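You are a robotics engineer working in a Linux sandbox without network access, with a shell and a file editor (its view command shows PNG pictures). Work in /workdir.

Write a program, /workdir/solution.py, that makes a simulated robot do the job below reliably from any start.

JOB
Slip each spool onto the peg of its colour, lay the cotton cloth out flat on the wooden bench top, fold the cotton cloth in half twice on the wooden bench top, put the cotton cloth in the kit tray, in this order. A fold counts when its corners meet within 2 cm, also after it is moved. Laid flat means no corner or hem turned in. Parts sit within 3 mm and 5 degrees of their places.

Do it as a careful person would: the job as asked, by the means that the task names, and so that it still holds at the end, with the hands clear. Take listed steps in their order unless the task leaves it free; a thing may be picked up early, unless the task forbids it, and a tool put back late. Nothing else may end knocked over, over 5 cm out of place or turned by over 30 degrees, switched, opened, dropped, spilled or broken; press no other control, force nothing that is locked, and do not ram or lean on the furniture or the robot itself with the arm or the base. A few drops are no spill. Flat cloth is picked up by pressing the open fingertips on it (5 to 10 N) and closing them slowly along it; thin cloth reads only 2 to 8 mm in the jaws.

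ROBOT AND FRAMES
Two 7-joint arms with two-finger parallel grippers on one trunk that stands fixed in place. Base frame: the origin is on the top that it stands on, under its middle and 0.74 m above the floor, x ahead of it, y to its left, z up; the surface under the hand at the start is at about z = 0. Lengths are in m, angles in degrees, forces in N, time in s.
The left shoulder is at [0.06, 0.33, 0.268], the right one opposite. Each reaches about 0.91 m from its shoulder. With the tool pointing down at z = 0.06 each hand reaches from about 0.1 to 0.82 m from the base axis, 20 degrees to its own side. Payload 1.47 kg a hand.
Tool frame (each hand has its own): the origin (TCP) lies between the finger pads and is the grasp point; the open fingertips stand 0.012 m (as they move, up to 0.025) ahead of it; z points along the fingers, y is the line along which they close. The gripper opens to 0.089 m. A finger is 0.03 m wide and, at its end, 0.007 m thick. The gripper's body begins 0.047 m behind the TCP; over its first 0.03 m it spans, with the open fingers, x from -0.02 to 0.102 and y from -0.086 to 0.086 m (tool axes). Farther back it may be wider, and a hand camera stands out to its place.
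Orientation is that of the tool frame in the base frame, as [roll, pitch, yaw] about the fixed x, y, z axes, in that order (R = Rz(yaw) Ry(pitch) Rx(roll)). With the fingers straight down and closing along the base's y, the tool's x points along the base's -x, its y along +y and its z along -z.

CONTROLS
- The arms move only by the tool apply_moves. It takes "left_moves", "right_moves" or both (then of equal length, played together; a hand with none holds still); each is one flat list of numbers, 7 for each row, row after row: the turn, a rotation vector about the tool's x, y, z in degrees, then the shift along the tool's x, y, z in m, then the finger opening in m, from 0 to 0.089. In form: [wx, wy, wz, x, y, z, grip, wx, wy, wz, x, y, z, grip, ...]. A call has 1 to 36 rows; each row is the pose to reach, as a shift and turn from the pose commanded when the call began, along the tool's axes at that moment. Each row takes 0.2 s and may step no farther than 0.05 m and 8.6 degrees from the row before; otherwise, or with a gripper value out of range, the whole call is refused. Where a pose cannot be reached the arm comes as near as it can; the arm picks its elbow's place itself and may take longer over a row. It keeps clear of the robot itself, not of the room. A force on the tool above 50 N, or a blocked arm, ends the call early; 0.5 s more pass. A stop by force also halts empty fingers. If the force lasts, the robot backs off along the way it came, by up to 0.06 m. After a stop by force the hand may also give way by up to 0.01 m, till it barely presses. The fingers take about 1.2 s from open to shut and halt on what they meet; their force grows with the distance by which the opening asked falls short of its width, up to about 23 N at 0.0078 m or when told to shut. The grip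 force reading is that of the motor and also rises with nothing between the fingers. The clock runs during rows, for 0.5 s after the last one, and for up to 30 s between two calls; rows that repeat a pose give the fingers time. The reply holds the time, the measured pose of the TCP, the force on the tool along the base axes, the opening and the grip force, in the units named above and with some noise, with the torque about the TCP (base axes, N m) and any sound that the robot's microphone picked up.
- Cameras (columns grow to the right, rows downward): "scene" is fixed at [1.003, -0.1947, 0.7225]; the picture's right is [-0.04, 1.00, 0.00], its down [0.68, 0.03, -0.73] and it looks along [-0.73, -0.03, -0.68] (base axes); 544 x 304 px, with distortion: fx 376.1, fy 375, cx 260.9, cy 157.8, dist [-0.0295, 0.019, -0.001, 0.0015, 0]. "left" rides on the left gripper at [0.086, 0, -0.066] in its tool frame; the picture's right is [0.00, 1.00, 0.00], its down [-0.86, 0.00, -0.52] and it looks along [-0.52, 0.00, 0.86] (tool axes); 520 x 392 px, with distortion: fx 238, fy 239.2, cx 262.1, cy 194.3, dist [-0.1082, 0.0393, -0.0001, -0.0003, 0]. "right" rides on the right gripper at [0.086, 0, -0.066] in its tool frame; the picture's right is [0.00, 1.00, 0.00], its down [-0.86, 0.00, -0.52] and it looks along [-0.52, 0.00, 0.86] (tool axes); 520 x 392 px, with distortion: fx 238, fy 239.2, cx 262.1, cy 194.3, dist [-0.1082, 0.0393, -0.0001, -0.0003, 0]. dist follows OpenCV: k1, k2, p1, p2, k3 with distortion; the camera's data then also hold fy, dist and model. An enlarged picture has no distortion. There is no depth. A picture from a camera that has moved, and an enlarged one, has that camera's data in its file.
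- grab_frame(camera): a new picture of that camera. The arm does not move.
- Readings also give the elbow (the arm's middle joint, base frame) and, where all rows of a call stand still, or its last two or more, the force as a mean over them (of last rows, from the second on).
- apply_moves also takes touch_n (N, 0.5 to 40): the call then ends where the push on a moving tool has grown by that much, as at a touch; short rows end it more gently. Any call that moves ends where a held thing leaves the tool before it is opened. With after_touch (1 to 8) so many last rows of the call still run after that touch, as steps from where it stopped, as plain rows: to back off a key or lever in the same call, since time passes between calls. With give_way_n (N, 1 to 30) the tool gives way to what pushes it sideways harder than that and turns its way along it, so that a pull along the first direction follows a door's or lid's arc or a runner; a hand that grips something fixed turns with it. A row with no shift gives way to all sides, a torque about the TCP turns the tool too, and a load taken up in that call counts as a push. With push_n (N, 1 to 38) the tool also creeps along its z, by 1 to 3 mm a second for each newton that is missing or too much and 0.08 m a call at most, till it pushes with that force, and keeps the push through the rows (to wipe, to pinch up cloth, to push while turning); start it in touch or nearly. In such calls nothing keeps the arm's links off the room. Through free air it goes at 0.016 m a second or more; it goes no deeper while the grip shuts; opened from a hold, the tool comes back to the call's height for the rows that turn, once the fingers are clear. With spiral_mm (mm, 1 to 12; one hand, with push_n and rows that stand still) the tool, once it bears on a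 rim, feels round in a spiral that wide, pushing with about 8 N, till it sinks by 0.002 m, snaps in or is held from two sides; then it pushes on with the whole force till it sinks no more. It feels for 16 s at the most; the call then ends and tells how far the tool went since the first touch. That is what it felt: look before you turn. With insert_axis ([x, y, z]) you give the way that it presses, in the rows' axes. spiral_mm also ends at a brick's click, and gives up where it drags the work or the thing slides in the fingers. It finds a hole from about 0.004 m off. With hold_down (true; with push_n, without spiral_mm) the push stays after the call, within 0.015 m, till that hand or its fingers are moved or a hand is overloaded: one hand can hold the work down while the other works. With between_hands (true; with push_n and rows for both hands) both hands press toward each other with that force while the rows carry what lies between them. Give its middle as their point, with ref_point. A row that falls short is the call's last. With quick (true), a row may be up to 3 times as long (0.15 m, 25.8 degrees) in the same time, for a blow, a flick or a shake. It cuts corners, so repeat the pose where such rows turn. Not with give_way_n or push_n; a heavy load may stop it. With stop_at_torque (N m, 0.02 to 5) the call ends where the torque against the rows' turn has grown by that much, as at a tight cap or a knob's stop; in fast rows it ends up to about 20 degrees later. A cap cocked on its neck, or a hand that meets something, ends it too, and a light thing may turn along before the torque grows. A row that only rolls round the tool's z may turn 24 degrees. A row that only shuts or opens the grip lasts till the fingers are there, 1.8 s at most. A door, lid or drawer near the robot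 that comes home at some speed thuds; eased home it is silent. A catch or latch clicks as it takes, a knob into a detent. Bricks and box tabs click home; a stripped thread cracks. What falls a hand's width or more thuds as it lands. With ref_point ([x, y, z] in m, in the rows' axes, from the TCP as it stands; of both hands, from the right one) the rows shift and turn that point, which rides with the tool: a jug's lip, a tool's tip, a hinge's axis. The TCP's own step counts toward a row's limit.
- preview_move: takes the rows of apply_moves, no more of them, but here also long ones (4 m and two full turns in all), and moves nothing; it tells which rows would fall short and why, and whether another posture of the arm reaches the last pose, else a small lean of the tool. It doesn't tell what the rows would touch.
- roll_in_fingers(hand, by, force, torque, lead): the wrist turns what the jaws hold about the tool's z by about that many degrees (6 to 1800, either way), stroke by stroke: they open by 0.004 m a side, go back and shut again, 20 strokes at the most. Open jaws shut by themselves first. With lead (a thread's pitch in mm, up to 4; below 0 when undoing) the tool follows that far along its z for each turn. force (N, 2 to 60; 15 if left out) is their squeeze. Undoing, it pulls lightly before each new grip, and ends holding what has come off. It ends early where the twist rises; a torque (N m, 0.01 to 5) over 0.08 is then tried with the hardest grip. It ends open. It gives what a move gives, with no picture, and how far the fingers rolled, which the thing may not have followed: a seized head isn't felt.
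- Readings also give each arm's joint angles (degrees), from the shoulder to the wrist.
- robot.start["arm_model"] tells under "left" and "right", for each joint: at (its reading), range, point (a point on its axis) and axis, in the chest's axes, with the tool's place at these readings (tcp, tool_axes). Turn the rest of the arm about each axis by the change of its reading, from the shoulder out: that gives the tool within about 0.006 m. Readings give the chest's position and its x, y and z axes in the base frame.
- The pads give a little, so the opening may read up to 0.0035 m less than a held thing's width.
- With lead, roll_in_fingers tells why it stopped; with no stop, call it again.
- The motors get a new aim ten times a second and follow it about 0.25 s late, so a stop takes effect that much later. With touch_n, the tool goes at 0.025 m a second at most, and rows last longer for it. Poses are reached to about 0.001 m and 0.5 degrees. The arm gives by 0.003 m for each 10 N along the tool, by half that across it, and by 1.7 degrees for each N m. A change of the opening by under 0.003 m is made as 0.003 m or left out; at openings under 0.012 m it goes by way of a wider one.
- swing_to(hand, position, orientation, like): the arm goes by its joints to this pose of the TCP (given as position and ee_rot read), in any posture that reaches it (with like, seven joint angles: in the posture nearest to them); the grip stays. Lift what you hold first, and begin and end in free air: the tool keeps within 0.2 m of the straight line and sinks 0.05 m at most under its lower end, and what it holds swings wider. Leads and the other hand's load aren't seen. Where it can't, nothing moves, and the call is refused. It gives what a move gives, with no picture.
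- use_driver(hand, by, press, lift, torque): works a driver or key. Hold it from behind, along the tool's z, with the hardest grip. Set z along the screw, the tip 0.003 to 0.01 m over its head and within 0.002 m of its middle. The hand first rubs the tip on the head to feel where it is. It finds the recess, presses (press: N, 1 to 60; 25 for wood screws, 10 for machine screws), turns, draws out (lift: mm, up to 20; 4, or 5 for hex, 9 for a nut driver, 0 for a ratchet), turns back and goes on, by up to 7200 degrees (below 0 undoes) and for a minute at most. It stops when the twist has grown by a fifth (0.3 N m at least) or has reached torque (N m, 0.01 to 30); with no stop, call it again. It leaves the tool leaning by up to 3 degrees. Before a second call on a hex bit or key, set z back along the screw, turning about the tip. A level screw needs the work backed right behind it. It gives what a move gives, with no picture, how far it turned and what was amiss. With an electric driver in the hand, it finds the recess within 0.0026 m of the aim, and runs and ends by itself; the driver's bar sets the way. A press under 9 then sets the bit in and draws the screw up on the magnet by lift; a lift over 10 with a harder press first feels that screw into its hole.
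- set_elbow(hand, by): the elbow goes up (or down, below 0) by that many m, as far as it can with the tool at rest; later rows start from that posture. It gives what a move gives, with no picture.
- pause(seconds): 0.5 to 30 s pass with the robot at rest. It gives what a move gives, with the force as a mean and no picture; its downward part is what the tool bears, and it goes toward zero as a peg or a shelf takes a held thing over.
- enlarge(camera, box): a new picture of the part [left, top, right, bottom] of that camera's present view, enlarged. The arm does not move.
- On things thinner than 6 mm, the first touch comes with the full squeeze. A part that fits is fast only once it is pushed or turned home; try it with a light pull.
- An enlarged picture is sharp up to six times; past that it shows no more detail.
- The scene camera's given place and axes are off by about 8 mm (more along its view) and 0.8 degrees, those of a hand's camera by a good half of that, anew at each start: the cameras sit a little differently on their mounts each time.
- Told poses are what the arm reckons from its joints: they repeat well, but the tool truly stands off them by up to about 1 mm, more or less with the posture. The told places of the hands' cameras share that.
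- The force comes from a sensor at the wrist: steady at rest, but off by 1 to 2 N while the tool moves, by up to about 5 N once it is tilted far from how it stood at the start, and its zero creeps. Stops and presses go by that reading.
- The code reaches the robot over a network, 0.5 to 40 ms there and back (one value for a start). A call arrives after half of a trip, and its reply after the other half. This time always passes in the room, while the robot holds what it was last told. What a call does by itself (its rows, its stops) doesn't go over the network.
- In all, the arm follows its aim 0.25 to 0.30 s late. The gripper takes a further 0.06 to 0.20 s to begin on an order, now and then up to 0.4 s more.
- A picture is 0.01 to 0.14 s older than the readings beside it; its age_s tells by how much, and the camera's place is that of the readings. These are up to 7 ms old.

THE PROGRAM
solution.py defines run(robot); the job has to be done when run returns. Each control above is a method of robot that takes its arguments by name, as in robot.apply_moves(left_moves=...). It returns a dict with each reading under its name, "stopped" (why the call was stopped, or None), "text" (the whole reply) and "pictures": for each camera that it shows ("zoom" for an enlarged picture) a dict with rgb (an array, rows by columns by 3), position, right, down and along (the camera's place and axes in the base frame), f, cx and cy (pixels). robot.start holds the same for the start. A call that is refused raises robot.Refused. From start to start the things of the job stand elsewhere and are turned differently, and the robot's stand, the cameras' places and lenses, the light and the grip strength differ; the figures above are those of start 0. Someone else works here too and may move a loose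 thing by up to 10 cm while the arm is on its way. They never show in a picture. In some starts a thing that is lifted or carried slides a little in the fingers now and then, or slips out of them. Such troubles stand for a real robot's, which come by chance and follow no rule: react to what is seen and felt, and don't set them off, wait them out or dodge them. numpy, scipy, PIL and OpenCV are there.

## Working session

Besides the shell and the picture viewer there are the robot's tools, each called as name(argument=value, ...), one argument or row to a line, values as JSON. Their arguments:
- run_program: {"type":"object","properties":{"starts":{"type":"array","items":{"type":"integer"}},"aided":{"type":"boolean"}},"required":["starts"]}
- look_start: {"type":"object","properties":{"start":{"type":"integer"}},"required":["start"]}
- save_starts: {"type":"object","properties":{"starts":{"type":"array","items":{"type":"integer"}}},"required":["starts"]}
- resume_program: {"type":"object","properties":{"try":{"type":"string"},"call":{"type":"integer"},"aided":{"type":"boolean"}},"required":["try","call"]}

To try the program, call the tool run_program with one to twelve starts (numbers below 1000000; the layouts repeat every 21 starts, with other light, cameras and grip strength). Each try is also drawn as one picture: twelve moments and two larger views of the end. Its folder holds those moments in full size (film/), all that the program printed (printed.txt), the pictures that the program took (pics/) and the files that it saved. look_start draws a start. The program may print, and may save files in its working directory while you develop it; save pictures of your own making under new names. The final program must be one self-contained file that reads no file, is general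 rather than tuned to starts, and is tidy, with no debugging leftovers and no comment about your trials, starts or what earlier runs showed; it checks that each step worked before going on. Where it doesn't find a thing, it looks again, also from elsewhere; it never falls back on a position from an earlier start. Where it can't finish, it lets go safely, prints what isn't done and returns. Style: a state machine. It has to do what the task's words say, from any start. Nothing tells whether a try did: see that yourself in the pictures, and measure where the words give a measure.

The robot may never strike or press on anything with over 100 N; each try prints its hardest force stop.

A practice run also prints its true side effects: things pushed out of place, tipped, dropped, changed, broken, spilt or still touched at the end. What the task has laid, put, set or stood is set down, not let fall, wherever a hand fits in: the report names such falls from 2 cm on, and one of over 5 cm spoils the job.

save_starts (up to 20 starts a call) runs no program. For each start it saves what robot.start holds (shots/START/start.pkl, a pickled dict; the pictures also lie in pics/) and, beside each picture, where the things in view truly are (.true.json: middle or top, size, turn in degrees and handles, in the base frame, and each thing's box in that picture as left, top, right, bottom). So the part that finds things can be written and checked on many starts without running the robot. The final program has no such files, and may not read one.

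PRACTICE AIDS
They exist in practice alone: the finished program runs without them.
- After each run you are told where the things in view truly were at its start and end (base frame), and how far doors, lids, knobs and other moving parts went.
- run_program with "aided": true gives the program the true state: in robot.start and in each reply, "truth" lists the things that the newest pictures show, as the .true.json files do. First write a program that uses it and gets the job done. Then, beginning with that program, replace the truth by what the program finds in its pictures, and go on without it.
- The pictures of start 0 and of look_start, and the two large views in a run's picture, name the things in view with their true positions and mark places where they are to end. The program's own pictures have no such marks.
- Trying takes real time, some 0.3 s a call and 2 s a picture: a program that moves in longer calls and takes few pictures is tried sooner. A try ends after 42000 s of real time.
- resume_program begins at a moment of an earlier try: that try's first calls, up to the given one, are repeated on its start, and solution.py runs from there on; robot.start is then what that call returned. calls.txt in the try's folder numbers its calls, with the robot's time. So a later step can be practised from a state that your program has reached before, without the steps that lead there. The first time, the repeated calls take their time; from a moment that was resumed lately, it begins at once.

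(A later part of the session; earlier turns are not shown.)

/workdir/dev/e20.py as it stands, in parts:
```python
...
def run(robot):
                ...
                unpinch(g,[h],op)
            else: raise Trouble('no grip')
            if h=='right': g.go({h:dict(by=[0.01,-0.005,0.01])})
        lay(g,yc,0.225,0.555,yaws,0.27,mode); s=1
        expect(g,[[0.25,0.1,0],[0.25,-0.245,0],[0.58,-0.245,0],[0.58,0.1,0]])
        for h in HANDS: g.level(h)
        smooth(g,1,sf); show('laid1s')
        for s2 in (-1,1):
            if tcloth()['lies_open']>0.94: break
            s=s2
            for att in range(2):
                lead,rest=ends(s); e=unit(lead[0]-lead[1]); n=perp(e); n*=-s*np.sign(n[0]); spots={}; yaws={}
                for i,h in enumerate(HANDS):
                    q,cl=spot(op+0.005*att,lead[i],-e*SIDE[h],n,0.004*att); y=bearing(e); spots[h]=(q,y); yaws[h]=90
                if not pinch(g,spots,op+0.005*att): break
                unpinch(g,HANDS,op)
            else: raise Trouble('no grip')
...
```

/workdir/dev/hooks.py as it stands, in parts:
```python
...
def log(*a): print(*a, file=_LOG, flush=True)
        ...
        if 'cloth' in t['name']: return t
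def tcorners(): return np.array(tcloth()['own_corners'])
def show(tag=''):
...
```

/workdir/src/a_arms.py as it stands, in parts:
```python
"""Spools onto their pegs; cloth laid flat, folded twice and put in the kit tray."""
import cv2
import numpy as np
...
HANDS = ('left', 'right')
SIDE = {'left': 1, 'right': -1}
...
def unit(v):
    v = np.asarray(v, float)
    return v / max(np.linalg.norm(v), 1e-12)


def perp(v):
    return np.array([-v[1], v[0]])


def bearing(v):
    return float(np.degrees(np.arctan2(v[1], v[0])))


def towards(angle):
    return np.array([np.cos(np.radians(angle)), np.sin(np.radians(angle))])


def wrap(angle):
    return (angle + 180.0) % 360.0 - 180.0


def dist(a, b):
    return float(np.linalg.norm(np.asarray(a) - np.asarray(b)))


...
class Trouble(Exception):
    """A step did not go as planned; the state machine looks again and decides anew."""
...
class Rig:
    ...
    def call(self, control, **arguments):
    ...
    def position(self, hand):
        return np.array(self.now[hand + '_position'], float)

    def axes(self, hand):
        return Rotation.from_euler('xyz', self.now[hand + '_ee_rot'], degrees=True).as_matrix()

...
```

```bash
cd /workdir && cp src/b_sight.py dev/b_sight_old.txt && cat > src/b_sight.py <<'E'


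# ---------------------------------------------------------------- pictures

class View:
    """A picture with the place of its camera. Its colours are scaled so that the bench's wood is (1, 1, 1).

    `fix` is the mounting error of the camera: a shift and a rotation vector in the frame of the tool.
    """

    def __init__(self, picture, tool, wood, fix=np.zeros(6)):
        self.picture, self.tool, self.wood = picture, tool, wood
        self.rgb = ((picture['rgb'] + 4.0) / wood).astype(np.float32)
        turn = tool @ Rotation.from_rotvec(fix[3:]).as_matrix() @ tool.T
        self.position = np.array(picture['position']) + tool @ fix[:3]
        self.axes = turn @ np.array([picture['right'], picture['down'], picture['along']], float).T
        self.matrix = np.array([[picture['f'], 0, picture['cx']], [0, picture.get('fy', picture['f']), picture['cy']], [0, 0, 1.0]])
        self.lens = np.array(picture.get('dist', np.zeros(5)), float)

    def placed(self, position, axes):
        other = copy.copy(self)
        other.position, other.axes = position, axes
        return other

    def refixed(self, fix):
        plain = np.array([self.picture[k] for k in ('right', 'down', 'along')], float).T
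        return self.placed(self.picture['position'] + self.tool @ fix[:3],
                           self.tool @ Rotation.from_rotvec(fix[3:]).as_matrix() @ self.tool.T @ plain)

    def project(self, points):
        seen = (np.asarray(points, float) - self.position) @ self.axes
        flat = seen[..., :2] / np.maximum(seen[..., 2:], 1e-3)
        x, y = np.moveaxis(np.clip(flat, -2, 2), -1, 0)
        k1, k2, p1, p2, k3 = self.lens
        r2 = x * x + y * y
        gain = 1 + r2 * (k1 + r2 * (k2 + r2 * k3))
        bent = np.stack([x * gain + 2 * p1 * x * y + p2 * (r2 + 2 * x * x), y * gain + p1 * (r2 + 2 * y * y) + 2 * p2 * x * y], -1)
        return bent * self.matrix.diagonal()[:2] + self.matrix[:2, 2]

    def ground(self, pixels):
        flat = cv2.undistortPoints(np.asarray(pixels, float).reshape(-1, 1, 2), self.matrix, self.lens)[:, 0]
        rays = np.c_[flat, np.ones(len(flat))] @ self.axes.T
        return self.position[:2] - rays[:, :2] * self.position[2] / np.minimum(rays[:, 2:], -1e-3)

    def sample(self, places, z):
        """The colours at these places (rows by columns by 2) and heights, and which of them are in the picture."""
        pixels = self.project(np.dstack([places, np.broadcast_to(z, places.shape[:2])])).astype(np.float32)
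        inside = np.all((pixels > 2) & (pixels < np.array(self.rgb.shape[1::-1]) - 3), axis=-1)
        rgb = cv2.remap(self.rgb, pixels[..., 0], pixels[..., 1], cv2.INTER_CUBIC)
        return np.where(inside[..., None], np.maximum(rgb, 0.02), np.float32(1)), inside


class Chart:
    """A raster over the bench: columns run along `heading`, rows along the direction 90 degrees to its left."""

    def __init__(self, centre, half, step, heading=0.0):
        self.centre, self.step = np.array(centre[:2], float), step
        self.axes = np.array([towards(heading), towards(heading + 90)])
        self.middle = np.round(np.broadcast_to(half, 2) / step)
        columns, rows = np.meshgrid(*(np.arange(2 * m + 1) for m in self.middle))
        self.points = self.place(np.stack([columns, rows], -1))

    def place(self, pixels):
        return self.centre + (np.asarray(pixels) - self.middle) * self.step @ self.axes

    def pixel(self, points):
        return (np.asarray(points) - self.centre) @ self.axes.T / self.step + self.middle

    def read(self, image, points):
        return ndimage.map_coordinates(image.astype(np.float32), np.moveaxis(self.pixel(points), -1, 0)[::-1], order=1)

    def ring_mean(self, image, inner, outer):
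        span = np.arange(-int(outer / self.step), int(outer / self.step) + 1) * self.step
        radius = np.hypot(span, span[:, None])
        ring = (radius >= inner) & (radius <= outer)
        return cv2.filter2D(image.astype(np.float32), -1, ring / ring.sum())

    def peaks(self, score, least, apart):
        best = (score > least) & (score == ndimage.maximum_filter(score, 2 * int(apart / self.step) + 1))
        found = []
        for point in self.points[best][np.argsort(-score[best])]:
            if all(dist(point, other) > apart for other in found):
                found.append(point)
        return found


def blur(image, sigma):
    return cv2.GaussianBlur(image.astype(np.float32), (0, 0), sigma)


def disc(radius):
    return cv2.getStructuringElement(cv2.MORPH_ELLIPSE, (2 * int(radius) + 1,) * 2)


def tint(rgb):
    return np.log(rgb[..., ::2] / rgb[..., 1:2])


def off_tint(rgb, wanted):
    return np.linalg.norm(tint(rgb) - wanted, axis=-1)


def is_wood(rgb):
    return (off_tint(rgb, (0, 0)) < 0.17) & (rgb[..., 1] > 0.4)


def wood_colour(rgb):
    """The colour of the wood in a raw picture, or None if there is too little of it."""
    red, green, blue = np.moveaxis(blur(rgb, 1.5), -1, 0)
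    wood = (red > 1.12 * blue) & (red > 1.02 * green) & (red < 1.5 * green) & (blue > 0.5 * red) & (red > 70) & (red < 250)
    return np.median(rgb[wood], axis=0) + 4.0 if wood.mean() > 0.2 else None


def wood_grain(chart, view):
    """The fine pattern of the wood as seen on the bench's plane, and where there is wood."""
    rgb, inside = view.sample(chart.points, 0.0)
    wood = cv2.erode((inside & is_wood(blur(rgb, 1))).astype(np.uint8), disc(2)).astype(np.float32)
    light = np.log(rgb[..., 1:].mean(-1))
    grain = (blur(light, 0.8) - blur(light * wood, 4) / (blur(wood, 4) + 1e-6)) * wood
    return np.clip(grain, -0.04, 0.04), wood > 0


def match_grain(chart, first, second, reach, size=14):
    """Patches of wood seen in both pictures: their places in each, and how firmly the grain pins them down."""
    (a, in_a), (b, in_b) = first, second
    both = cv2.blur((in_a & in_b).astype(np.float32), (2 * size + 1,) * 2)
    edge, found = size + reach, []
    for row, column in itertools.product(*(range(edge, length - edge, size) for length in a.shape)):
        if both[row, column] < 0.9:
            continue
        patch = a[row - size:row + size + 1, column - size:column + size + 1]
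        score = cv2.matchTemplate(b[row - edge:row + edge + 1, column - edge:column + edge + 1], patch, cv2.TM_CCOEFF_NORMED)
        i, j = np.unravel_index(score.argmax(), score.shape)
        if score[i, j] < 0.55 or not (0 < i < 2 * reach and 0 < j < 2 * reach):
            continue
        s = score[i - 1:i + 2, j - 1:j + 2].astype(float)
        cross = (s[2, 2] + s[0, 0] - s[2, 0] - s[0, 2]) / 4
        peak = -np.array([[s[1, 0] + s[1, 2] - 2 * s[1, 1], cross], [cross, s[0, 1] + s[2, 1] - 2 * s[1, 1]]])
        if np.linalg.eigvalsh(peak)[0] > 0.005:
            shift = np.linalg.solve(peak, [(s[1, 2] - s[1, 0]) / 2, (s[2, 1] - s[0, 1]) / 2]) + [j - reach, i - reach]
            found.append(([*chart.place([column, row]), 0], [*chart.place([column, row] + shift), 0],
                          np.linalg.cholesky(peak / (1.05 - s[1, 1])) / chart.step))
    return found


def calibrate(views, chart, bare):
    """The mounting error that makes the bare wood look the same in all views of a hand camera, or None."""
    fix = np.zeros(6)
    for reach in (12, 6, 3):
        now = [view.refixed(fix) for view in views]
        grains = [(grain, wood & bare) for grain, wood in (wood_grain(chart, view) for view in now)]
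        pairs = []
        for i, j in itertools.combinations(range(len(views)), 2):
            found = match_grain(chart, grains[i], grains[j], reach)
            if found:
                here, there, firm = map(np.array, zip(*found))
                pairs.append((i, j, now[i].project(here), now[j].project(there), firm))
        if not pairs:
            return None

        def misfit(guess):
            seen = [view.refixed(guess) for view in views]
            apart = [np.einsum('ni,nij->nj', seen[i].ground(a) - seen[j].ground(b), firm).ravel() for i, j, a, b, firm in pairs]
            return np.concatenate(apart + [guess / 0.04])

        for scale in (0.2 * reach, 0.05 * reach):
            fix = optimize.least_squares(misfit, fix, loss='cauchy', f_scale=scale, x_scale=0.01, ftol=1e-5).x
    return fix if np.sum(np.abs(misfit(fix)).reshape(-1, 2).max(1) < 0.4) > 60 else None


def bench_edges(views, chart):
    """The front and the right edge of the bench: beyond them, the wood of the floor shifts from view to view."""
    alike, power = 0.0, 0.0
    for (a, in_a), (b, in_b) in itertools.combinations([wood_grain(chart, view) for view in views], 2):
        alike, power = alike + a * b, power + (a * a + b * b) / 2 * (in_a & in_b)
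    vote = np.where(power > 0, blur(alike, 2) / (blur(power, 2) + 1e-9) - 0.4, -0.02)
    front, right = vote.shape[1] - 1, 0
    for _ in range(2):
        front = np.cumsum(vote[right:].sum(0)).argmax()
        right = len(vote) - 1 - np.cumsum(vote[::-1, :front].sum(1)).argmax()
    return chart.place([front, right])


class Eyes:
    """The two hand cameras."""

    def __init__(self, rig):
        self.rig = rig
        self.fix = {hand: np.zeros(6) for hand in HANDS}
        self.wood, self.mount = {}, {}

    def _view(self, hand, picture):
        wood = wood_colour(picture['rgb'])
        if wood is not None:
            self.wood[hand] = wood
        return View(picture, self.rig.axes(hand), self.wood.get(hand, np.array([205.0, 171.0, 140.0])), self.fix[hand])

    def wide(self, hand):
        view = self._view(hand, self.rig.call('grab_frame', camera=hand)['pictures'][hand])
        plain = view.refixed(np.zeros(6))
        self.mount[hand] = plain.placed(view.tool.T @ (plain.position - self.rig.position(hand)), view.tool.T @ plain.axes)
        return view

    def close(self, hand, centre, half, heights=(0.0,)):
        """An enlarged picture of what lies within `half` of this place."""
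        mount, tool = self.mount[hand], self.rig.axes(hand)
        camera = mount.placed(self.rig.position(hand) + tool @ mount.position, tool @ mount.axes)
        pixels = camera.project([[*(centre[:2] + half * towards(a)), z] for a in range(0, 360, 30) for z in heights])
        frame = np.array(mount.rgb.shape[1::-1])
        size = frame * np.clip((np.ptp(pixels, axis=0) / frame).max(), 0.17, 1.0)
        corner = np.clip((pixels.min(0) + pixels.max(0) - size) / 2, 0, frame - size)
        if size[0] > 0.85 * frame[0]:
            return self.wide(hand)
        box = [int(v) for v in (*corner, *(corner + size))]
        return self._view(hand, self.rig.call('enlarge', camera=hand, box=box)['pictures']['zoom'])
E
sed -i 's/^import cv2$/import copy\nimport itertools\n\nimport cv2/' src/a_arms.py
cat > src/c_kit.py <<'E'


# ---------------------------------------------------------------- finding the tray and the spools

COLOURS = {'purple': (0.11, 0.72), 'green': (-0.62, -0.12), 'yellow': (0.01, -0.61), 'red': (0.62, 0.08)}
CREAM = (-0.07, -0.02)
TRAY_FLOOR, SPOOL_TOP = 0.006, 0.048
PEG_PITCH = 0.06


def fit_circle(chart, inner, centre, radius, slack):
    """The middle of a circle of about this radius within which `inner` is high."""
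    rays = np.array([towards(a) for a in range(0, 360, 6)])
    for reach in (slack, slack / 2):
        radii = radius + np.linspace(-reach, reach, 41)
        fall = -np.gradient(chart.read(inner, centre + rays[:, None] * radii[:, None]), axis=1)
        edge, terms = radii[fall.argmax(1)], np.c_[rays, np.ones(len(rays))]
        weight = sharp = np.clip(fall.max(1), 1e-6, np.median(fall.max(1)) + 1e-6)
        for _ in range(8):
            fit = np.linalg.lstsq(terms * weight[:, None], edge * weight, rcond=None)[0]
            weight = sharp / np.hypot(1, (terms @ fit - edge) / 0.0003)
        centre, radius = centre + fit[:2], fit[2]
    return centre


def find_spools(view, centre, half, z=SPOOL_TOP):
    """Upright spools with their top at this height: an even cream ring round a dark hole."""
    chart = Chart(centre, half, float(np.clip(half / 200, 0.0004, 0.0012)))
    rgb, inside = view.sample(chart.points, z)
    light = np.log(blur(rgb, 0.7).min(-1))
    ring = chart.ring_mean(light, 0.0075, 0.0135)
    rough = np.sqrt(np.maximum(chart.ring_mean(light ** 2, 0.0075, 0.0135) - ring ** 2, 0))
    cream = off_tint(chart.ring_mean(rgb, 0.0075, 0.0135), CREAM) < 0.09
    score = np.minimum(ring - chart.ring_mean(light, 0, 0.004), 0.9) - 3 * rough
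    return [fit_circle(chart, -blur(np.exp(light), 1), point, 0.005, 0.0025) for point in chart.peaks(score * cream, 0.15, 0.02)]


def find_discs(view, centre, half):
    """The coloured discs at the feet of empty pegs, as (place, colour)."""
    chart = Chart(centre, half, float(np.clip(half / 150, 0.0005, 0.0015)))
    rgb = blur(view.sample(chart.points, TRAY_FLOOR + 0.001)[0], 1)
    found = []
    for colour, wanted in COLOURS.items():
        match = off_tint(rgb, wanted) < 0.3
        score = chart.ring_mean(match, 0, 0.018) - chart.ring_mean(match, 0.024, 0.03)
        for point in chart.peaks(score, 0.72, 0.03):
            found.append((fit_circle(chart, tint(rgb) @ unit(wanted), point, 0.021, 0.004), colour))
    return found


def twine_colour(view, spot):
    """The colour on the side of an upright spool that faces the camera, or None."""
    facing = bearing(view.position[:2] - spot)
    around = np.array([[spot + 0.014 * towards(facing + a) for a in range(-50, 51, 5)]] * 12)
    rgb = view.sample(around, np.linspace(TRAY_FLOOR + 0.006, SPOOL_TOP - 0.01, 12)[:, None])[0]
    shares = {colour: np.mean(off_tint(rgb, wanted) < 0.33) for colour, wanted in COLOURS.items()}
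    colour = max(shares, key=shares.get)
    return colour if shares[colour] > 0.3 else None


class Tray:
    """The kit tray, placed by its row of pegs. `across` points from the pegs to the large compartment."""

    def __init__(self, pegs, colours, across):
        self.pegs, self.colours = dict(zip(colours, pegs)), colours
        self.along = unit(pegs[-1] - pegs[0])
        self.across = perp(self.along) * np.sign(perp(self.along) @ across)
        self.row = np.mean(pegs, axis=0)
        self.centre = self.row + 0.1275 * self.across
        self.bay = self.row + 0.159 * self.across
        self.filled, self.loose = [], []

    def distance(self, points):
        """How far these points are outside the tray."""
        local = np.abs((np.asarray(points) - self.centre) @ np.array([self.along, self.across]).T)
        return np.linalg.norm(np.maximum(local - [0.131, 0.161], 0), axis=-1)


def find_tray(view, centre, half, before=None):
    """The tray with its filled pegs and loose spools, or None. `before` tells the colours of pegs that are covered."""
    spools = find_spools(view, centre, half)
    marks = [(point, colour) for point, colour in find_discs(view, centre, half) if all(dist(point, s) > 0.012 for s in spools)]
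    marks += [(point, None) for point in spools if before]
    best, most = None, 2.5
    for ((a, _), (b, _)), (i, j) in itertools.product(itertools.permutations(marks, 2), itertools.combinations(range(4), 2)):
        if abs(dist(a, b) - (j - i) * PEG_PITCH) > 0.01:
            continue
        slots = a + np.outer(np.arange(4) - i, (b - a) / (j - i))
        hits = {k: mark for k, slot in enumerate(slots) for mark in marks if dist(mark[0], slot) < 0.007}
        colours = before.colours if before else [colour for _, colour in hits.values()]
        if len(set(colours)) < 4 or any(colour not in (None, colours[k]) for k, (_, colour) in hits.items()):
            continue
        step, first = np.polyfit(list(hits), [point for point, _ in hits.values()], 1)
        pegs = first + np.outer(np.arange(4) - 1.5, unit(step) * PEG_PITCH) + 1.5 * step
        loose = [s for s in spools if np.linalg.norm(pegs - s, axis=1).min() > 0.007]
        if before:
            side = perp(step) * np.sign(perp(before.along) @ before.across)
            worth = len(hits) - dist(pegs, list(before.pegs.values()))
        else:
            side, worth = sum((s - first for s in loose), np.zeros(2)), len(hits) * bool(loose)
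        if worth > most:
            best, most = Tray(pegs, colours, side), worth
            best.filled, best.loose = [colours[k] for k, (_, colour) in hits.items() if colour is None], loose
    return best
E
cat > dev/vis.py <<'E'
import pickle,glob,sys,os,numpy as np,cv2,time,json
ns={}
exec(''.join(open(f).read() for f in sorted(glob.glob('/workdir/src/*.py'))),ns); globals().update(ns)
np.set_printoptions(precision=3,suppress=True,linewidth=200)
def load(f,fix=None):
    d=pickle.load(open(f,'rb')); h=d.get('cam') or ('left' if 'left' in f[-10:] else 'right' if 'right' in f[-10:] else 'scene')
    w=wood_colour(d['pic']['rgb']); w=d.get('wood',np.array([205.,171,140])) if w is None else w
    if fix is None: fix=d.get('fix',np.zeros(6))
    v=View(d['pic'],Rotation.from_euler('xyz',d['r'][h+'_ee_rot'],degrees=True).as_matrix() if h!='scene' else np.eye(3),w,fix); v.truth=d['truth']; v.r=d['r']; v.name=f; v.hand=h; return v
def dirs(run): return sorted(glob.glob(f'/workdir/runs/{run}_start*'),key=lambda d:int(d.split('start')[-1]))
def show(rgb): return np.ascontiguousarray(np.clip(rgb*[205,171,140],0,255).astype(np.uint8))
def montage(ims,cols,scale=1.0,path='/workdir/dev/v.png'):
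    ims=[cv2.resize(np.clip(i,0,255).astype(np.uint8),None,fx=scale,fy=scale,interpolation=cv2.INTER_AREA) for i in ims]
    H=max(i.shape[0] for i in ims); W=max(i.shape[1] for i in ims)
    ims=[cv2.copyMakeBorder(i if i.ndim==3 else np.dstack([i]*3),0,H-i.shape[0],0,W-i.shape[1],0,0) for i in ims]
    while len(ims)%cols: ims.append(ims[0]*0)
    cv2.imwrite(path,np.vstack([np.hstack(ims[i:i+cols]) for i in range(0,len(ims),cols)])[...,::-1])
if os.path.exists('/workdir/dev/v.png'): os.remove('/workdir/dev/v.png')
E
cat > dev/t1.py <<'E'
from vis import *
for d in dirs('008'):
  for t in ('tray_left','tray_zleft'):
    v=load(glob.glob(f'{d}/k*_{t}.pkl')[0]); T=[x for x in v.truth if x['name']=='kit tray' and 'centre' in x][0]; t0=time.time()
    tr=find_tray(v,np.array([.4,.25]),0.33)
    print(d[-2:],None if tr is None else (((tr.centre-T['centre'][:2])*1000).round(1),round(wrap(bearing(tr.across)+90-T['yaw']),1),len(tr.loose),tr.filled,tr.colours[0],[twine_colour(v,s) for s in tr.loose]),round(time.time()-t0,2))
for d in dirs('010'):
    out=d.split('start')[-1]
    for h in ('left','right'):
        V=[load(f) for f in sorted(glob.glob(f'{d}/k*survey_?{h}.pkl'))]
        ch=Chart([0.42,0.3*SIDE[h]],[0.3,0.55],0.002)
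        if h=='left': tr=find_tray(V[0],np.array([.4,.25]),0.33)
        t=time.time(); fix=calibrate(V,ch,tr.distance(ch.points)>0.03); out+=f' | {h} {np.round(fix[:3]*1000,1)} {np.round(np.degrees(fix[3:]),2)} {time.time()-t:.1f}s'
        V=[v.refixed(fix) for v in V]
        if h=='left':
            E=[min((p-s for s in np.array([[0.507,0.232],[0.514,0.332],[0.38,0.264],[0.422,0.358]])),key=np.linalg.norm) for v in V for p in find_spools(v,tr.centre,0.2)]
            out+=' n %d err %s %.1f'%(len(E),(1000*np.mean(E,0)).round(1),1000*np.median(np.linalg.norm(E,axis=1)))
        else: out+=str(bench_edges(V,ch))
    print(out)
E
cd dev && python3 t1.py
```

```text
t1 (array([-7.8,  1.6]), 0.1, 4, [], 'purple', [None, None, 'green', 'red']) 0.44
t1 (array([-8.2,  1.3]), 0.1, 4, [], 'purple', [None, None, 'green', 'red']) 0.41
t2 (array([10.4, -1.5]), -0.6, 4, [], 'purple', ['green', 'red', None, None]) 0.42
t2 (array([ 9.8, -1.8]), -0.6, 4, [], 'purple', [None, 'green', 'red', None]) 0.43
t3 (array([-8.1, -1.7]), -0.2, 4, [], 'purple', ['purple', 'red', 'yellow', None]) 0.43
t3 (array([-8. , -2.5]), -0.1, 4, [], 'purple', ['purple', None, 'yellow', 'red']) 0.43
t4 (array([-3.3, -2.8]), 0.2, 4, [], 'purple', [None, None, 'green', 'red']) 0.43
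t4 (array([-3.6, -2.9]), 0.1, 4, [], 'purple', [None, None, 'red', 'green']) 0.44
t5 (array([5.3, 7.2]), 0.3, 4, [], 'purple', ['green', 'red', None, None]) 0.39
t5 (array([5. , 6.9]), 0.3, 4, [], 'purple', ['red', None, 'purple', 'green']) 0.35
t8 (array([-4. , -5.8]), 0.9, 4, [], 'purple', ['yellow', 'red', 'green', None]) 0.35
t8 (array([-3.8, -6.4]), 0.9, 4, [], 'purple', ['yellow', 'red', None, 'green']) 0.53
t9 (array([-3.7, -0.7]), 0.2, 4, [], 'purple', [None, 'green', None, 'red']) 0.44
t9 (array([-4.1, -0.9]), 0.1, 4, [], 'purple', [None, 'green', 'yellow', 'red']) 0.44
11 (array([4.6, 7.2]), -0.8, 4, [], 'purple', ['red', None, 'green', None]) 0.42
11 (array([4.4, 7. ]), -0.8, 4, [], 'purple', [None, 'red', 'green', None]) 0.43
12 (array([6.1, 1.2]), 0.5, 4, [], 'purple', ['purple', 'red', 'green', None]) 0.44
12 None 0.42
14 (array([3.3, 5.5]), 0.4, 4, [], 'purple', [None, 'green', 'red', None]) 0.36
14 (array([3.1, 5.3]), 0.3, 4, [], 'purple', [None, 'green', 'red', None]) 0.41
18 (array([-3.1,  0.4]), -0.1, 4, [], 'purple', [None, None, 'green', 'red']) 0.38
18 (array([-3.4,  0.1]), -0.1, 4, [], 'purple', [None, None, 'green', 'red']) 0.35
20 (array([-3.9, -2.4]), 0.1, 4, [], 'purple', ['red', None, 'green', None]) 0.35
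20 (array([-4.5, -2.7]), 0.1, 4, [], 'purple', ['red', None, 'green', None]) 0.4
20 | left [ 2.1 -0.5 -2.6] [-0.37  0.31  0.53] 0.9s n 12 err [ 0.6 -0.2] 1.8 | right [  4.    1.5 -10. ] [ 0.29 -0.08 -0.84] 1.0s[ 0.632 -0.536]
41 | left [-2.1  0.2  4.6] [ 0.05 -0.09  1.17] 1.1s n 13 err [4.3 5.4] 2.2 | right [ 0.   3.1 -2.5] [ 1.44 -0.61 -1.68] 1.3s[ 0.634 -0.532]
62 | left [-0.6 -1.6  4.4] [-0.07  0.22  0.12] 1.1s n 12 err [1.7 0.2] 2.2 | right [5.9 1.4 2.5] [-0.1  -0.4  -0.49] 1.2s[ 0.632 -0.536]
83 | left [-4.4  2.8 -4. ] [-0.04 -0.41 -0.6 ] 1.1s n 7 err [0.7 0.5] 1.4 | right [3.4 6.6 0.8] [ 0.7   0.17 -0.27] 1.3s[ 0.63  -0.536]
104 | left [-3.2 -1.   4.1] [-0.34  0.41  0.1 ] 0.9s n 13 err [5.6 6.5] 1.8 | right [ 0.8  0.  -3.8] [-0.02  0.03 -0.95] 1.2s[ 0.628 -0.534]
125 | left [ 0.8 -0.7  1.2] [ 0.29  0.27 -0.89] 1.1s n 13 err [3.8 6.8] 2.2 | right [-7.6  2.2  3.8] [ 0.21 -0.17  0.37] 1.0s[ 0.634 -0.534]
146 | left [2.3 1.4 0.9] [-0.1  -0.04  0.21] 0.9s n 13 err [6.3 4.4] 1.8 | right [ 4.5  0.5 -7.3] [ 0.18 -0.25  0.1 ] 1.3s[ 0.63  -0.538]
167 | left [ 1.7  0.3 -0.7] [0.24 0.26 0.3 ] 1.1s n 13 err [6.4 6.5] 1.3 | right [ 2.2  6.3 -3.5] [-0.3   0.2   0.35] 1.3s[ 0.626 -0.536]
188 | left [-3.7  2.2  9.4] [ 0.03 -0.29 -0.37] 1.1s n 11 err [ 0.3 -0.4] 0.7 | right [-3.3 -3.8 -0. ] [ 0.54 -0.19 -0.4 ] 1.1s[ 0.628 -0.536]
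209 | left [-0.9 -4.1  2.4] [-0.37 -0.1   0.44] 1.1s n 13 err [5.9 6.2] 1.2 | right [-2.9  6.6  1.9] [ 0.19 -0.2  -0.52] 1.1s[ 0.632 -0.534]
230 | left [-0.3  5.2 -0.1] [ 0.22  0.06 -0.79] 1.0s n 13 err [5.  8.7] 3.6 | right [-1.1 -3.   3.8] [ 0.17  0.09 -1.  ] 1.1s[ 0.628 -0.53 ]
251 | left [ 0.4 -3.2 -0.9] [-0.04  0.09  0.04] 1.1s n 13 err [6.1 5.9] 0.8 | right [-0.4 -1.7 -4.8] [-0.27 -0.14  0.37] 1.3s[ 0.632 -0.536]
```

```bash
cd /workdir/dev && cat > t1.py <<'E'
from vis import *
ims=[]
for s in (41,83,230,104):
    for f in sorted(glob.glob(f'../runs/010_start{s}/k*survey_?left.pkl')):
        v=load(f); ch=Chart([.46,.33],0.2,0.001); im=show(v.sample(ch.points,0.048)[0])
        for p in find_spools(v,ch.centre,0.2): cv2.circle(im,ch.pixel(p).astype(int),20,(255,0,0),1)
        ims.append(im)
montage(ims,6,0.75)
E
python3 t1.py
```

```text
(no output)
```

View /workdir/dev/v.png

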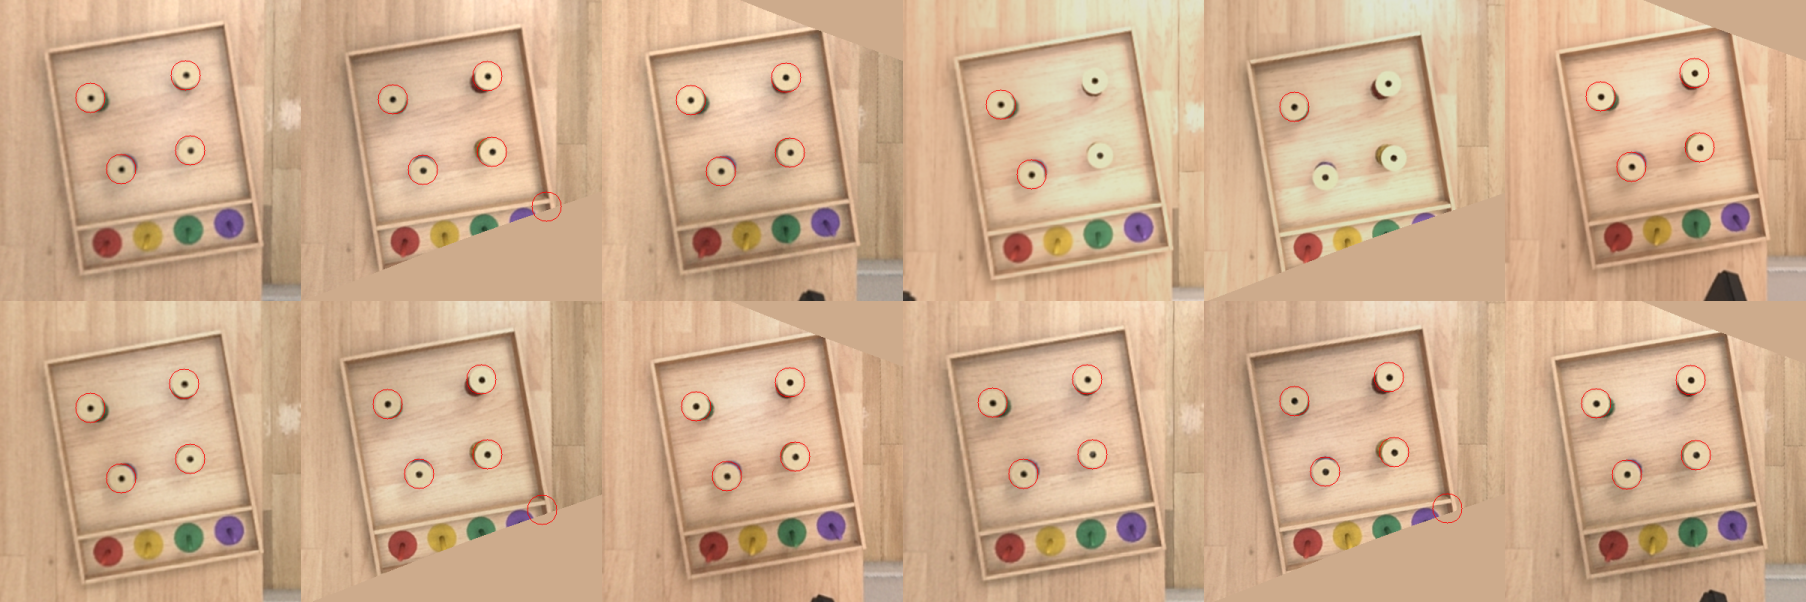

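```bash
cd /workdir && python3 - <<'E'
s=open('src/c_kit.py').read()
s=s.replace("CREAM = (-0.07, -0.02)","CREAM = (-0.1, 0.02)")
s=s.replace("    cream = off_tint(chart.ring_mean(rgb, 0.0075, 0.0135), CREAM) < 0.09\n","    cream = (off_tint(chart.ring_mean(rgb, 0.0075, 0.0135), CREAM) < 0.15) & (chart.ring_mean(inside, 0, 0.0135) > 0.99)\n")
open('src/c_kit.py','w').write(s)
s=open('src/b_sight.py').read()
s=s.replace("    return chart.place([front, right])","    return chart.place([front, right]) + [-0.011, 0.015]")
open('src/b_sight.py','w').write(s)
E
cat > src/d_outline.py <<'E'


# ---------------------------------------------------------------- finding the cloth

BLUE = (-0.35, 0.62)
SIZE = 0.355
STRIPE_PITCH = 0.0236

Corner = collections.namedtuple('Corner', 'place index inward onward clean')
Corner.__doc__ = """A point of the outline, with the directions of the outline before and after it, both leading away from it."""


def fit_line(points):
    """A point and a direction; strays count little."""
    line = cv2.fitLine((points * 1000).astype(np.float32), cv2.DIST_FAIR, 1.0, 0.01, 0.01).ravel().astype(float)
    return line[2:] / 1000, line[:2] * np.sign(line[:2] @ (points[-1] - points[0]) + 1e-12)


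def crossing(first, second):
    (a, u), (b, v) = first, second
    return a + u * ((b - a) @ perp(v)) / (u @ perp(v))


def cloth_mask(chart, view):
    """Where blue cloth and its white stripes are, and where the picture shows nothing of the bench."""
    rgb, inside = view.sample(chart.points, 0.003)
    rgb = blur(rgb, 0.6)
    red, blue = np.moveaxis(tint(rgb), -1, 0)
    dyed = cv2.morphologyEx(((blue - red > 0.68) & (red < -0.15) & (blue > 0.35)).astype(np.uint8), cv2.MORPH_OPEN, disc(1))
    black = cv2.morphologyEx(((rgb[..., 2] < 0.45) & (dyed == 0)).astype(np.uint8), cv2.MORPH_OPEN, disc(0.004 / chart.step))
    near = cv2.dilate(dyed, disc(0.008 / chart.step)) > 0
    mask = near & (blue - red > 0.3) & (red < -0.08) & (blue > 0.1) & (black == 0)
    return rgb, cv2.morphologyEx(mask.astype(np.uint8), cv2.MORPH_OPEN, disc(1)), ~inside | (black > 0)


class Cloth:
    """The cloth as seen from above: its outline (anticlockwise, a point each millimetre) and the run of its stripes."""

    def __init__(self, view, centre, half):
        self.view, self.chart = view, Chart(centre, half, max(0.001, half / 350))
        rgb, mask, hidden = cloth_mask(self.chart, view)
        contours = cv2.findContours(mask, cv2.RETR_EXTERNAL, cv2.CHAIN_APPROX_NONE)[0]
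        contour = max(contours, key=cv2.contourArea, default=np.zeros((1, 1, 2), np.int32))
        self.area = cv2.contourArea(contour) * self.chart.step ** 2
        if self.area < 0.001:
            raise Trouble('the cloth is not in view')
        self.mask = cv2.drawContours(np.zeros_like(mask), [contour], -1, 1, -1)
        self.centre = self.chart.points[self.mask > 0].mean(0)
        line = ndimage.gaussian_filter1d(self.chart.place(contour[::-1, 0]), 1.2, axis=0, mode='wrap')
        run = np.r_[0, np.cumsum(np.linalg.norm(np.diff(line, axis=0), axis=1))]
        self.outline = np.array([np.interp(np.arange(0, run[-1], 0.001), run, axis) for axis in line.T]).T
        hidden = cv2.dilate(np.pad(hidden[1:-1, 1:-1], 1, constant_values=True).astype(np.uint8), disc(4))
        self.cut = self.chart.read(hidden, self.outline) > 0
        self.white = blur(np.log(rgb[..., 0] / rgb[..., 2]), 0.8)
        down, right = np.gradient(self.white)
        core = cv2.erode(self.mask, disc(3))
        self.flow = np.array([down ** 2 - right ** 2, -2 * down * right, down ** 2 + right ** 2]) * core

    def along(self, first, last):
        return self.outline[np.arange(first, last, np.sign(last - first)) % len(self.outline)]

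    def stripes(self, centre, radius):
        """The direction of the stripes near this place, and how well they agree on it (0 to 1)."""
        near = cv2.circle(np.zeros_like(self.mask), np.round(self.chart.pixel(centre)).astype(int), int(radius / self.chart.step), 1, -1)
        flow = self.flow[:, near > 0].sum(1)
        return towards(bearing(flow) / 2), np.hypot(*flow[:2]) / (flow[2] + 1e-9)

    def corners(self):
        """The points where the outline turns. A clean one is square, with straight edges and stripes along one of them."""
        before, after = (np.roll(self.outline, k, axis=0) - self.outline for k in (20, -20))
        angle = np.degrees(np.arctan2(after[:, 0] * before[:, 1] - after[:, 1] * before[:, 0], np.sum(after * before, axis=1))) % 360
        found = []
        for i in np.flatnonzero((angle < 140) & (angle == ndimage.minimum_filter1d(angle, 31, mode='wrap'))):
            if self.cut[np.arange(i - 25, i + 25) % len(self.cut)].any():
                continue
            arms = [self.along(i + 5 * way, i + 42 * way) for way in (-1, 1)]
            lines = [fit_line(arm) for arm in arms]
            (_, inward), (_, onward) = lines
            crooked = max(np.std((arm - point) @ perp(way)) for arm, (point, way) in zip(arms, lines))
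            run, even = self.stripes(self.outline[i] + 0.022 * (inward + onward), 0.02)
            askew = min(abs(run @ inward), abs(run @ onward))
            clean = even * np.exp(-(inward @ onward / 0.35) ** 2 - (crooked / 0.002) ** 2 - (askew / 0.35) ** 2)
            place = crossing(*lines) if clean > 0.4 else self.outline[i]
            found.append(Corner(place, i, inward, onward, float(clean)))
        return found

    def hems(self):
        """Pairs of corners that may end one hem across the stripes, the likeliest first, as (worth, first, second)."""
        count = len(self.outline)
        tangent = np.roll(self.outline, -5, axis=0) - np.roll(self.outline, 5, axis=0)
        doubled = 2 * np.arctan2(tangent[:, 1], tangent[:, 0])
        flow = [self.chart.read(blur(part, 0.007 / self.chart.step), self.outline) for part in self.flow]
        square = -(flow[0] * np.cos(doubled) + flow[1] * np.sin(doubled)) / (flow[2] + 1e-9)
        found = []
        for a, b in itertools.permutations(self.corners(), 2):
            arc = np.arange(a.index, a.index + (b.index - a.index) % count) % count
            if dist(a.place, b.place) < 0.11:
                continue
            worth = np.sum(square[arc] - 0.1) / 355 - max(len(arc) - 380, 0) / 100
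            for corner, hem in ((a, a.onward), (b, b.inward)):
                run = self.stripes(corner.place + 0.022 * (corner.inward + corner.onward), 0.02)[0]
                worth += corner.clean * (0.5 if abs(run @ hem) < 0.7 else 0.15)
            found.append((worth, a, b))
        return sorted(found, key=lambda pair: -pair[0])

    def frame(self):
        """The four straight edges nearest to the outline: their crossings (anticlockwise), and how far the outline falls short of each."""
        box = cv2.boxPoints(cv2.minAreaRect((self.outline * 1000).astype(np.float32))) / 1000
        nearest = sorted(np.linalg.norm(self.outline - corner, axis=1).argmin() for corner in box)
        lines = []
        for first, last in zip(nearest, nearest[1:] + [nearest[0] + len(self.outline)]):
            if last - first < 40:
                return None
            lines.append(fit_line(self.along(first + 10, last - 10)))
        if any(abs(lines[k - 1][1] @ lines[k][1]) > 0.5 for k in range(4)):
            return None
        corners = np.array([crossing(lines[k - 1], lines[k]) for k in range(4)])
        return corners, np.array([np.linalg.norm(self.outline - corner, axis=1).min() for corner in corners])
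E
sed -i 's/^import copy$/import collections\nimport copy/' src/a_arms.py
cat > dev/t2.py <<'E'
from vis import *
ims=[]
for f in [f for d in dirs(sys.argv[1]) for f in sorted(glob.glob(f'{d}/k*_{sys.argv[2]}.pkl'))][:int(sys.argv[4]) if len(sys.argv)>4 else 99]:
    v=load(f); c=[x for x in v.truth if 'cloth' in x['name']][0]; t0=time.time()
    try: C=Cloth(v,np.array(c['centre'][:2]),float(sys.argv[3]))
    except Trouble: continue
    H=C.hems(); t1=time.time()-t0
    ch=C.chart; im=show(v.sample(ch.points,0.003)[0]); P=lambda p:tuple(int(x) for x in ch.pixel(p).round())
    for p,k in zip(C.outline[::2],C.cut[::2]): im[P(p)[::-1]]=(0,0,0) if k else (255,255,0)
    for k,q in enumerate(c['own_corners']): cv2.putText(im,f'{k}',P(v.ground(v.project(q))[0]),0,0.4,(0,120,0),1)
    for k in C.corners(): cv2.circle(im,P(k.place),3,(255,0,0),1); cv2.putText(im,'%.1f'%k.clean,P(k.place+[0.005,0.012]),0,0.38,(255,0,0),1)
    for n,(w,a,b) in enumerate(H[:2]): cv2.arrowedLine(im,P(a.place),P(b.place),(255,0,255) if n==0 else (0,255,255),1,tipLength=0.05)
    cv2.putText(im,f.split('start')[-1][:9]+' %s %.2f '%(c['lies_open'],C.area/SIZE**2)+' '.join('%.2f'%h[0] for h in H[:2]),(3,15),0,0.45,(0,0,0),1); ims.append(im)
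print(t1); montage(ims,int(1850/ims[0].shape[1]),1)
E
cd dev && python3 t2.py 008 heap_right 0.2
```

```text
0.11578774452209473
```

View /workdir/dev/v.png

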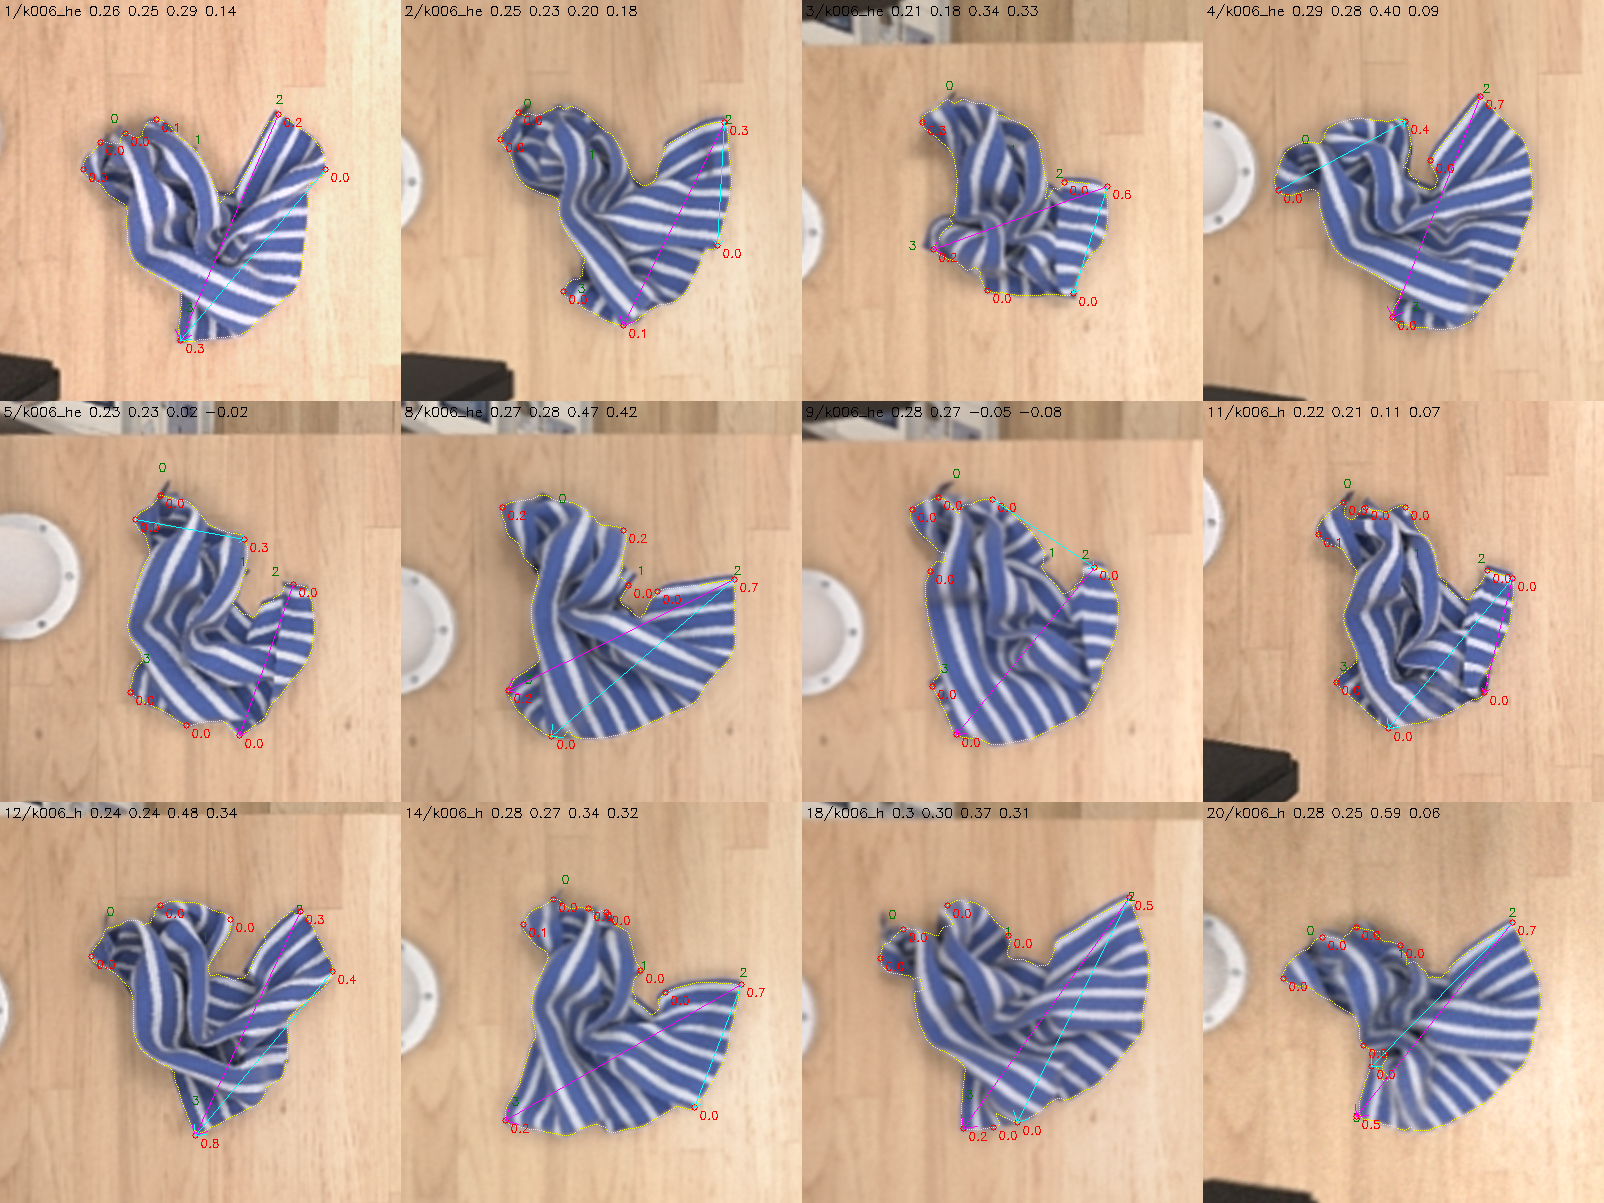

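```bash
cd /workdir && python3 - <<'E'
s=open('src/d_outline.py').read()
s=s.replace("disc(0.008 / chart.step)","disc(0.014 / chart.step)").replace("core = cv2.erode(self.mask, disc(3))","core = cv2.erode(self.mask, disc(0.0055 / self.chart.step))")
s=s.replace("worth = np.sum(square[arc] - 0.1) / 355 - max","worth = np.sum(square[arc] + 0.2) / 355 - max").replace("blur(part, 0.007 /","blur(part, 0.005 /")
open('src/d_outline.py','w').write(s)
E
cd dev && python3 t2.py 008 heap_right 0.2 && cp v.png v1.png && python3 t2.py 008 'lay1_zright' 0.3 && python3 -c "
import cv2,numpy as np
a=cv2.imread('v1.png');b=cv2.imread('v.png');b=cv2.resize(b,None,fx=a.shape[1]/b.shape[1],fy=a.shape[1]/b.shape[1]);cv2.imwrite('v.png',cv2.resize(np.vstack([a,b[:1100,:a.shape[1]]]),None,fx=.8,fy=.8,interpolation=cv2.INTER_AREA))"
```

```text
0.0759267807006836
0.13511395454406738
```

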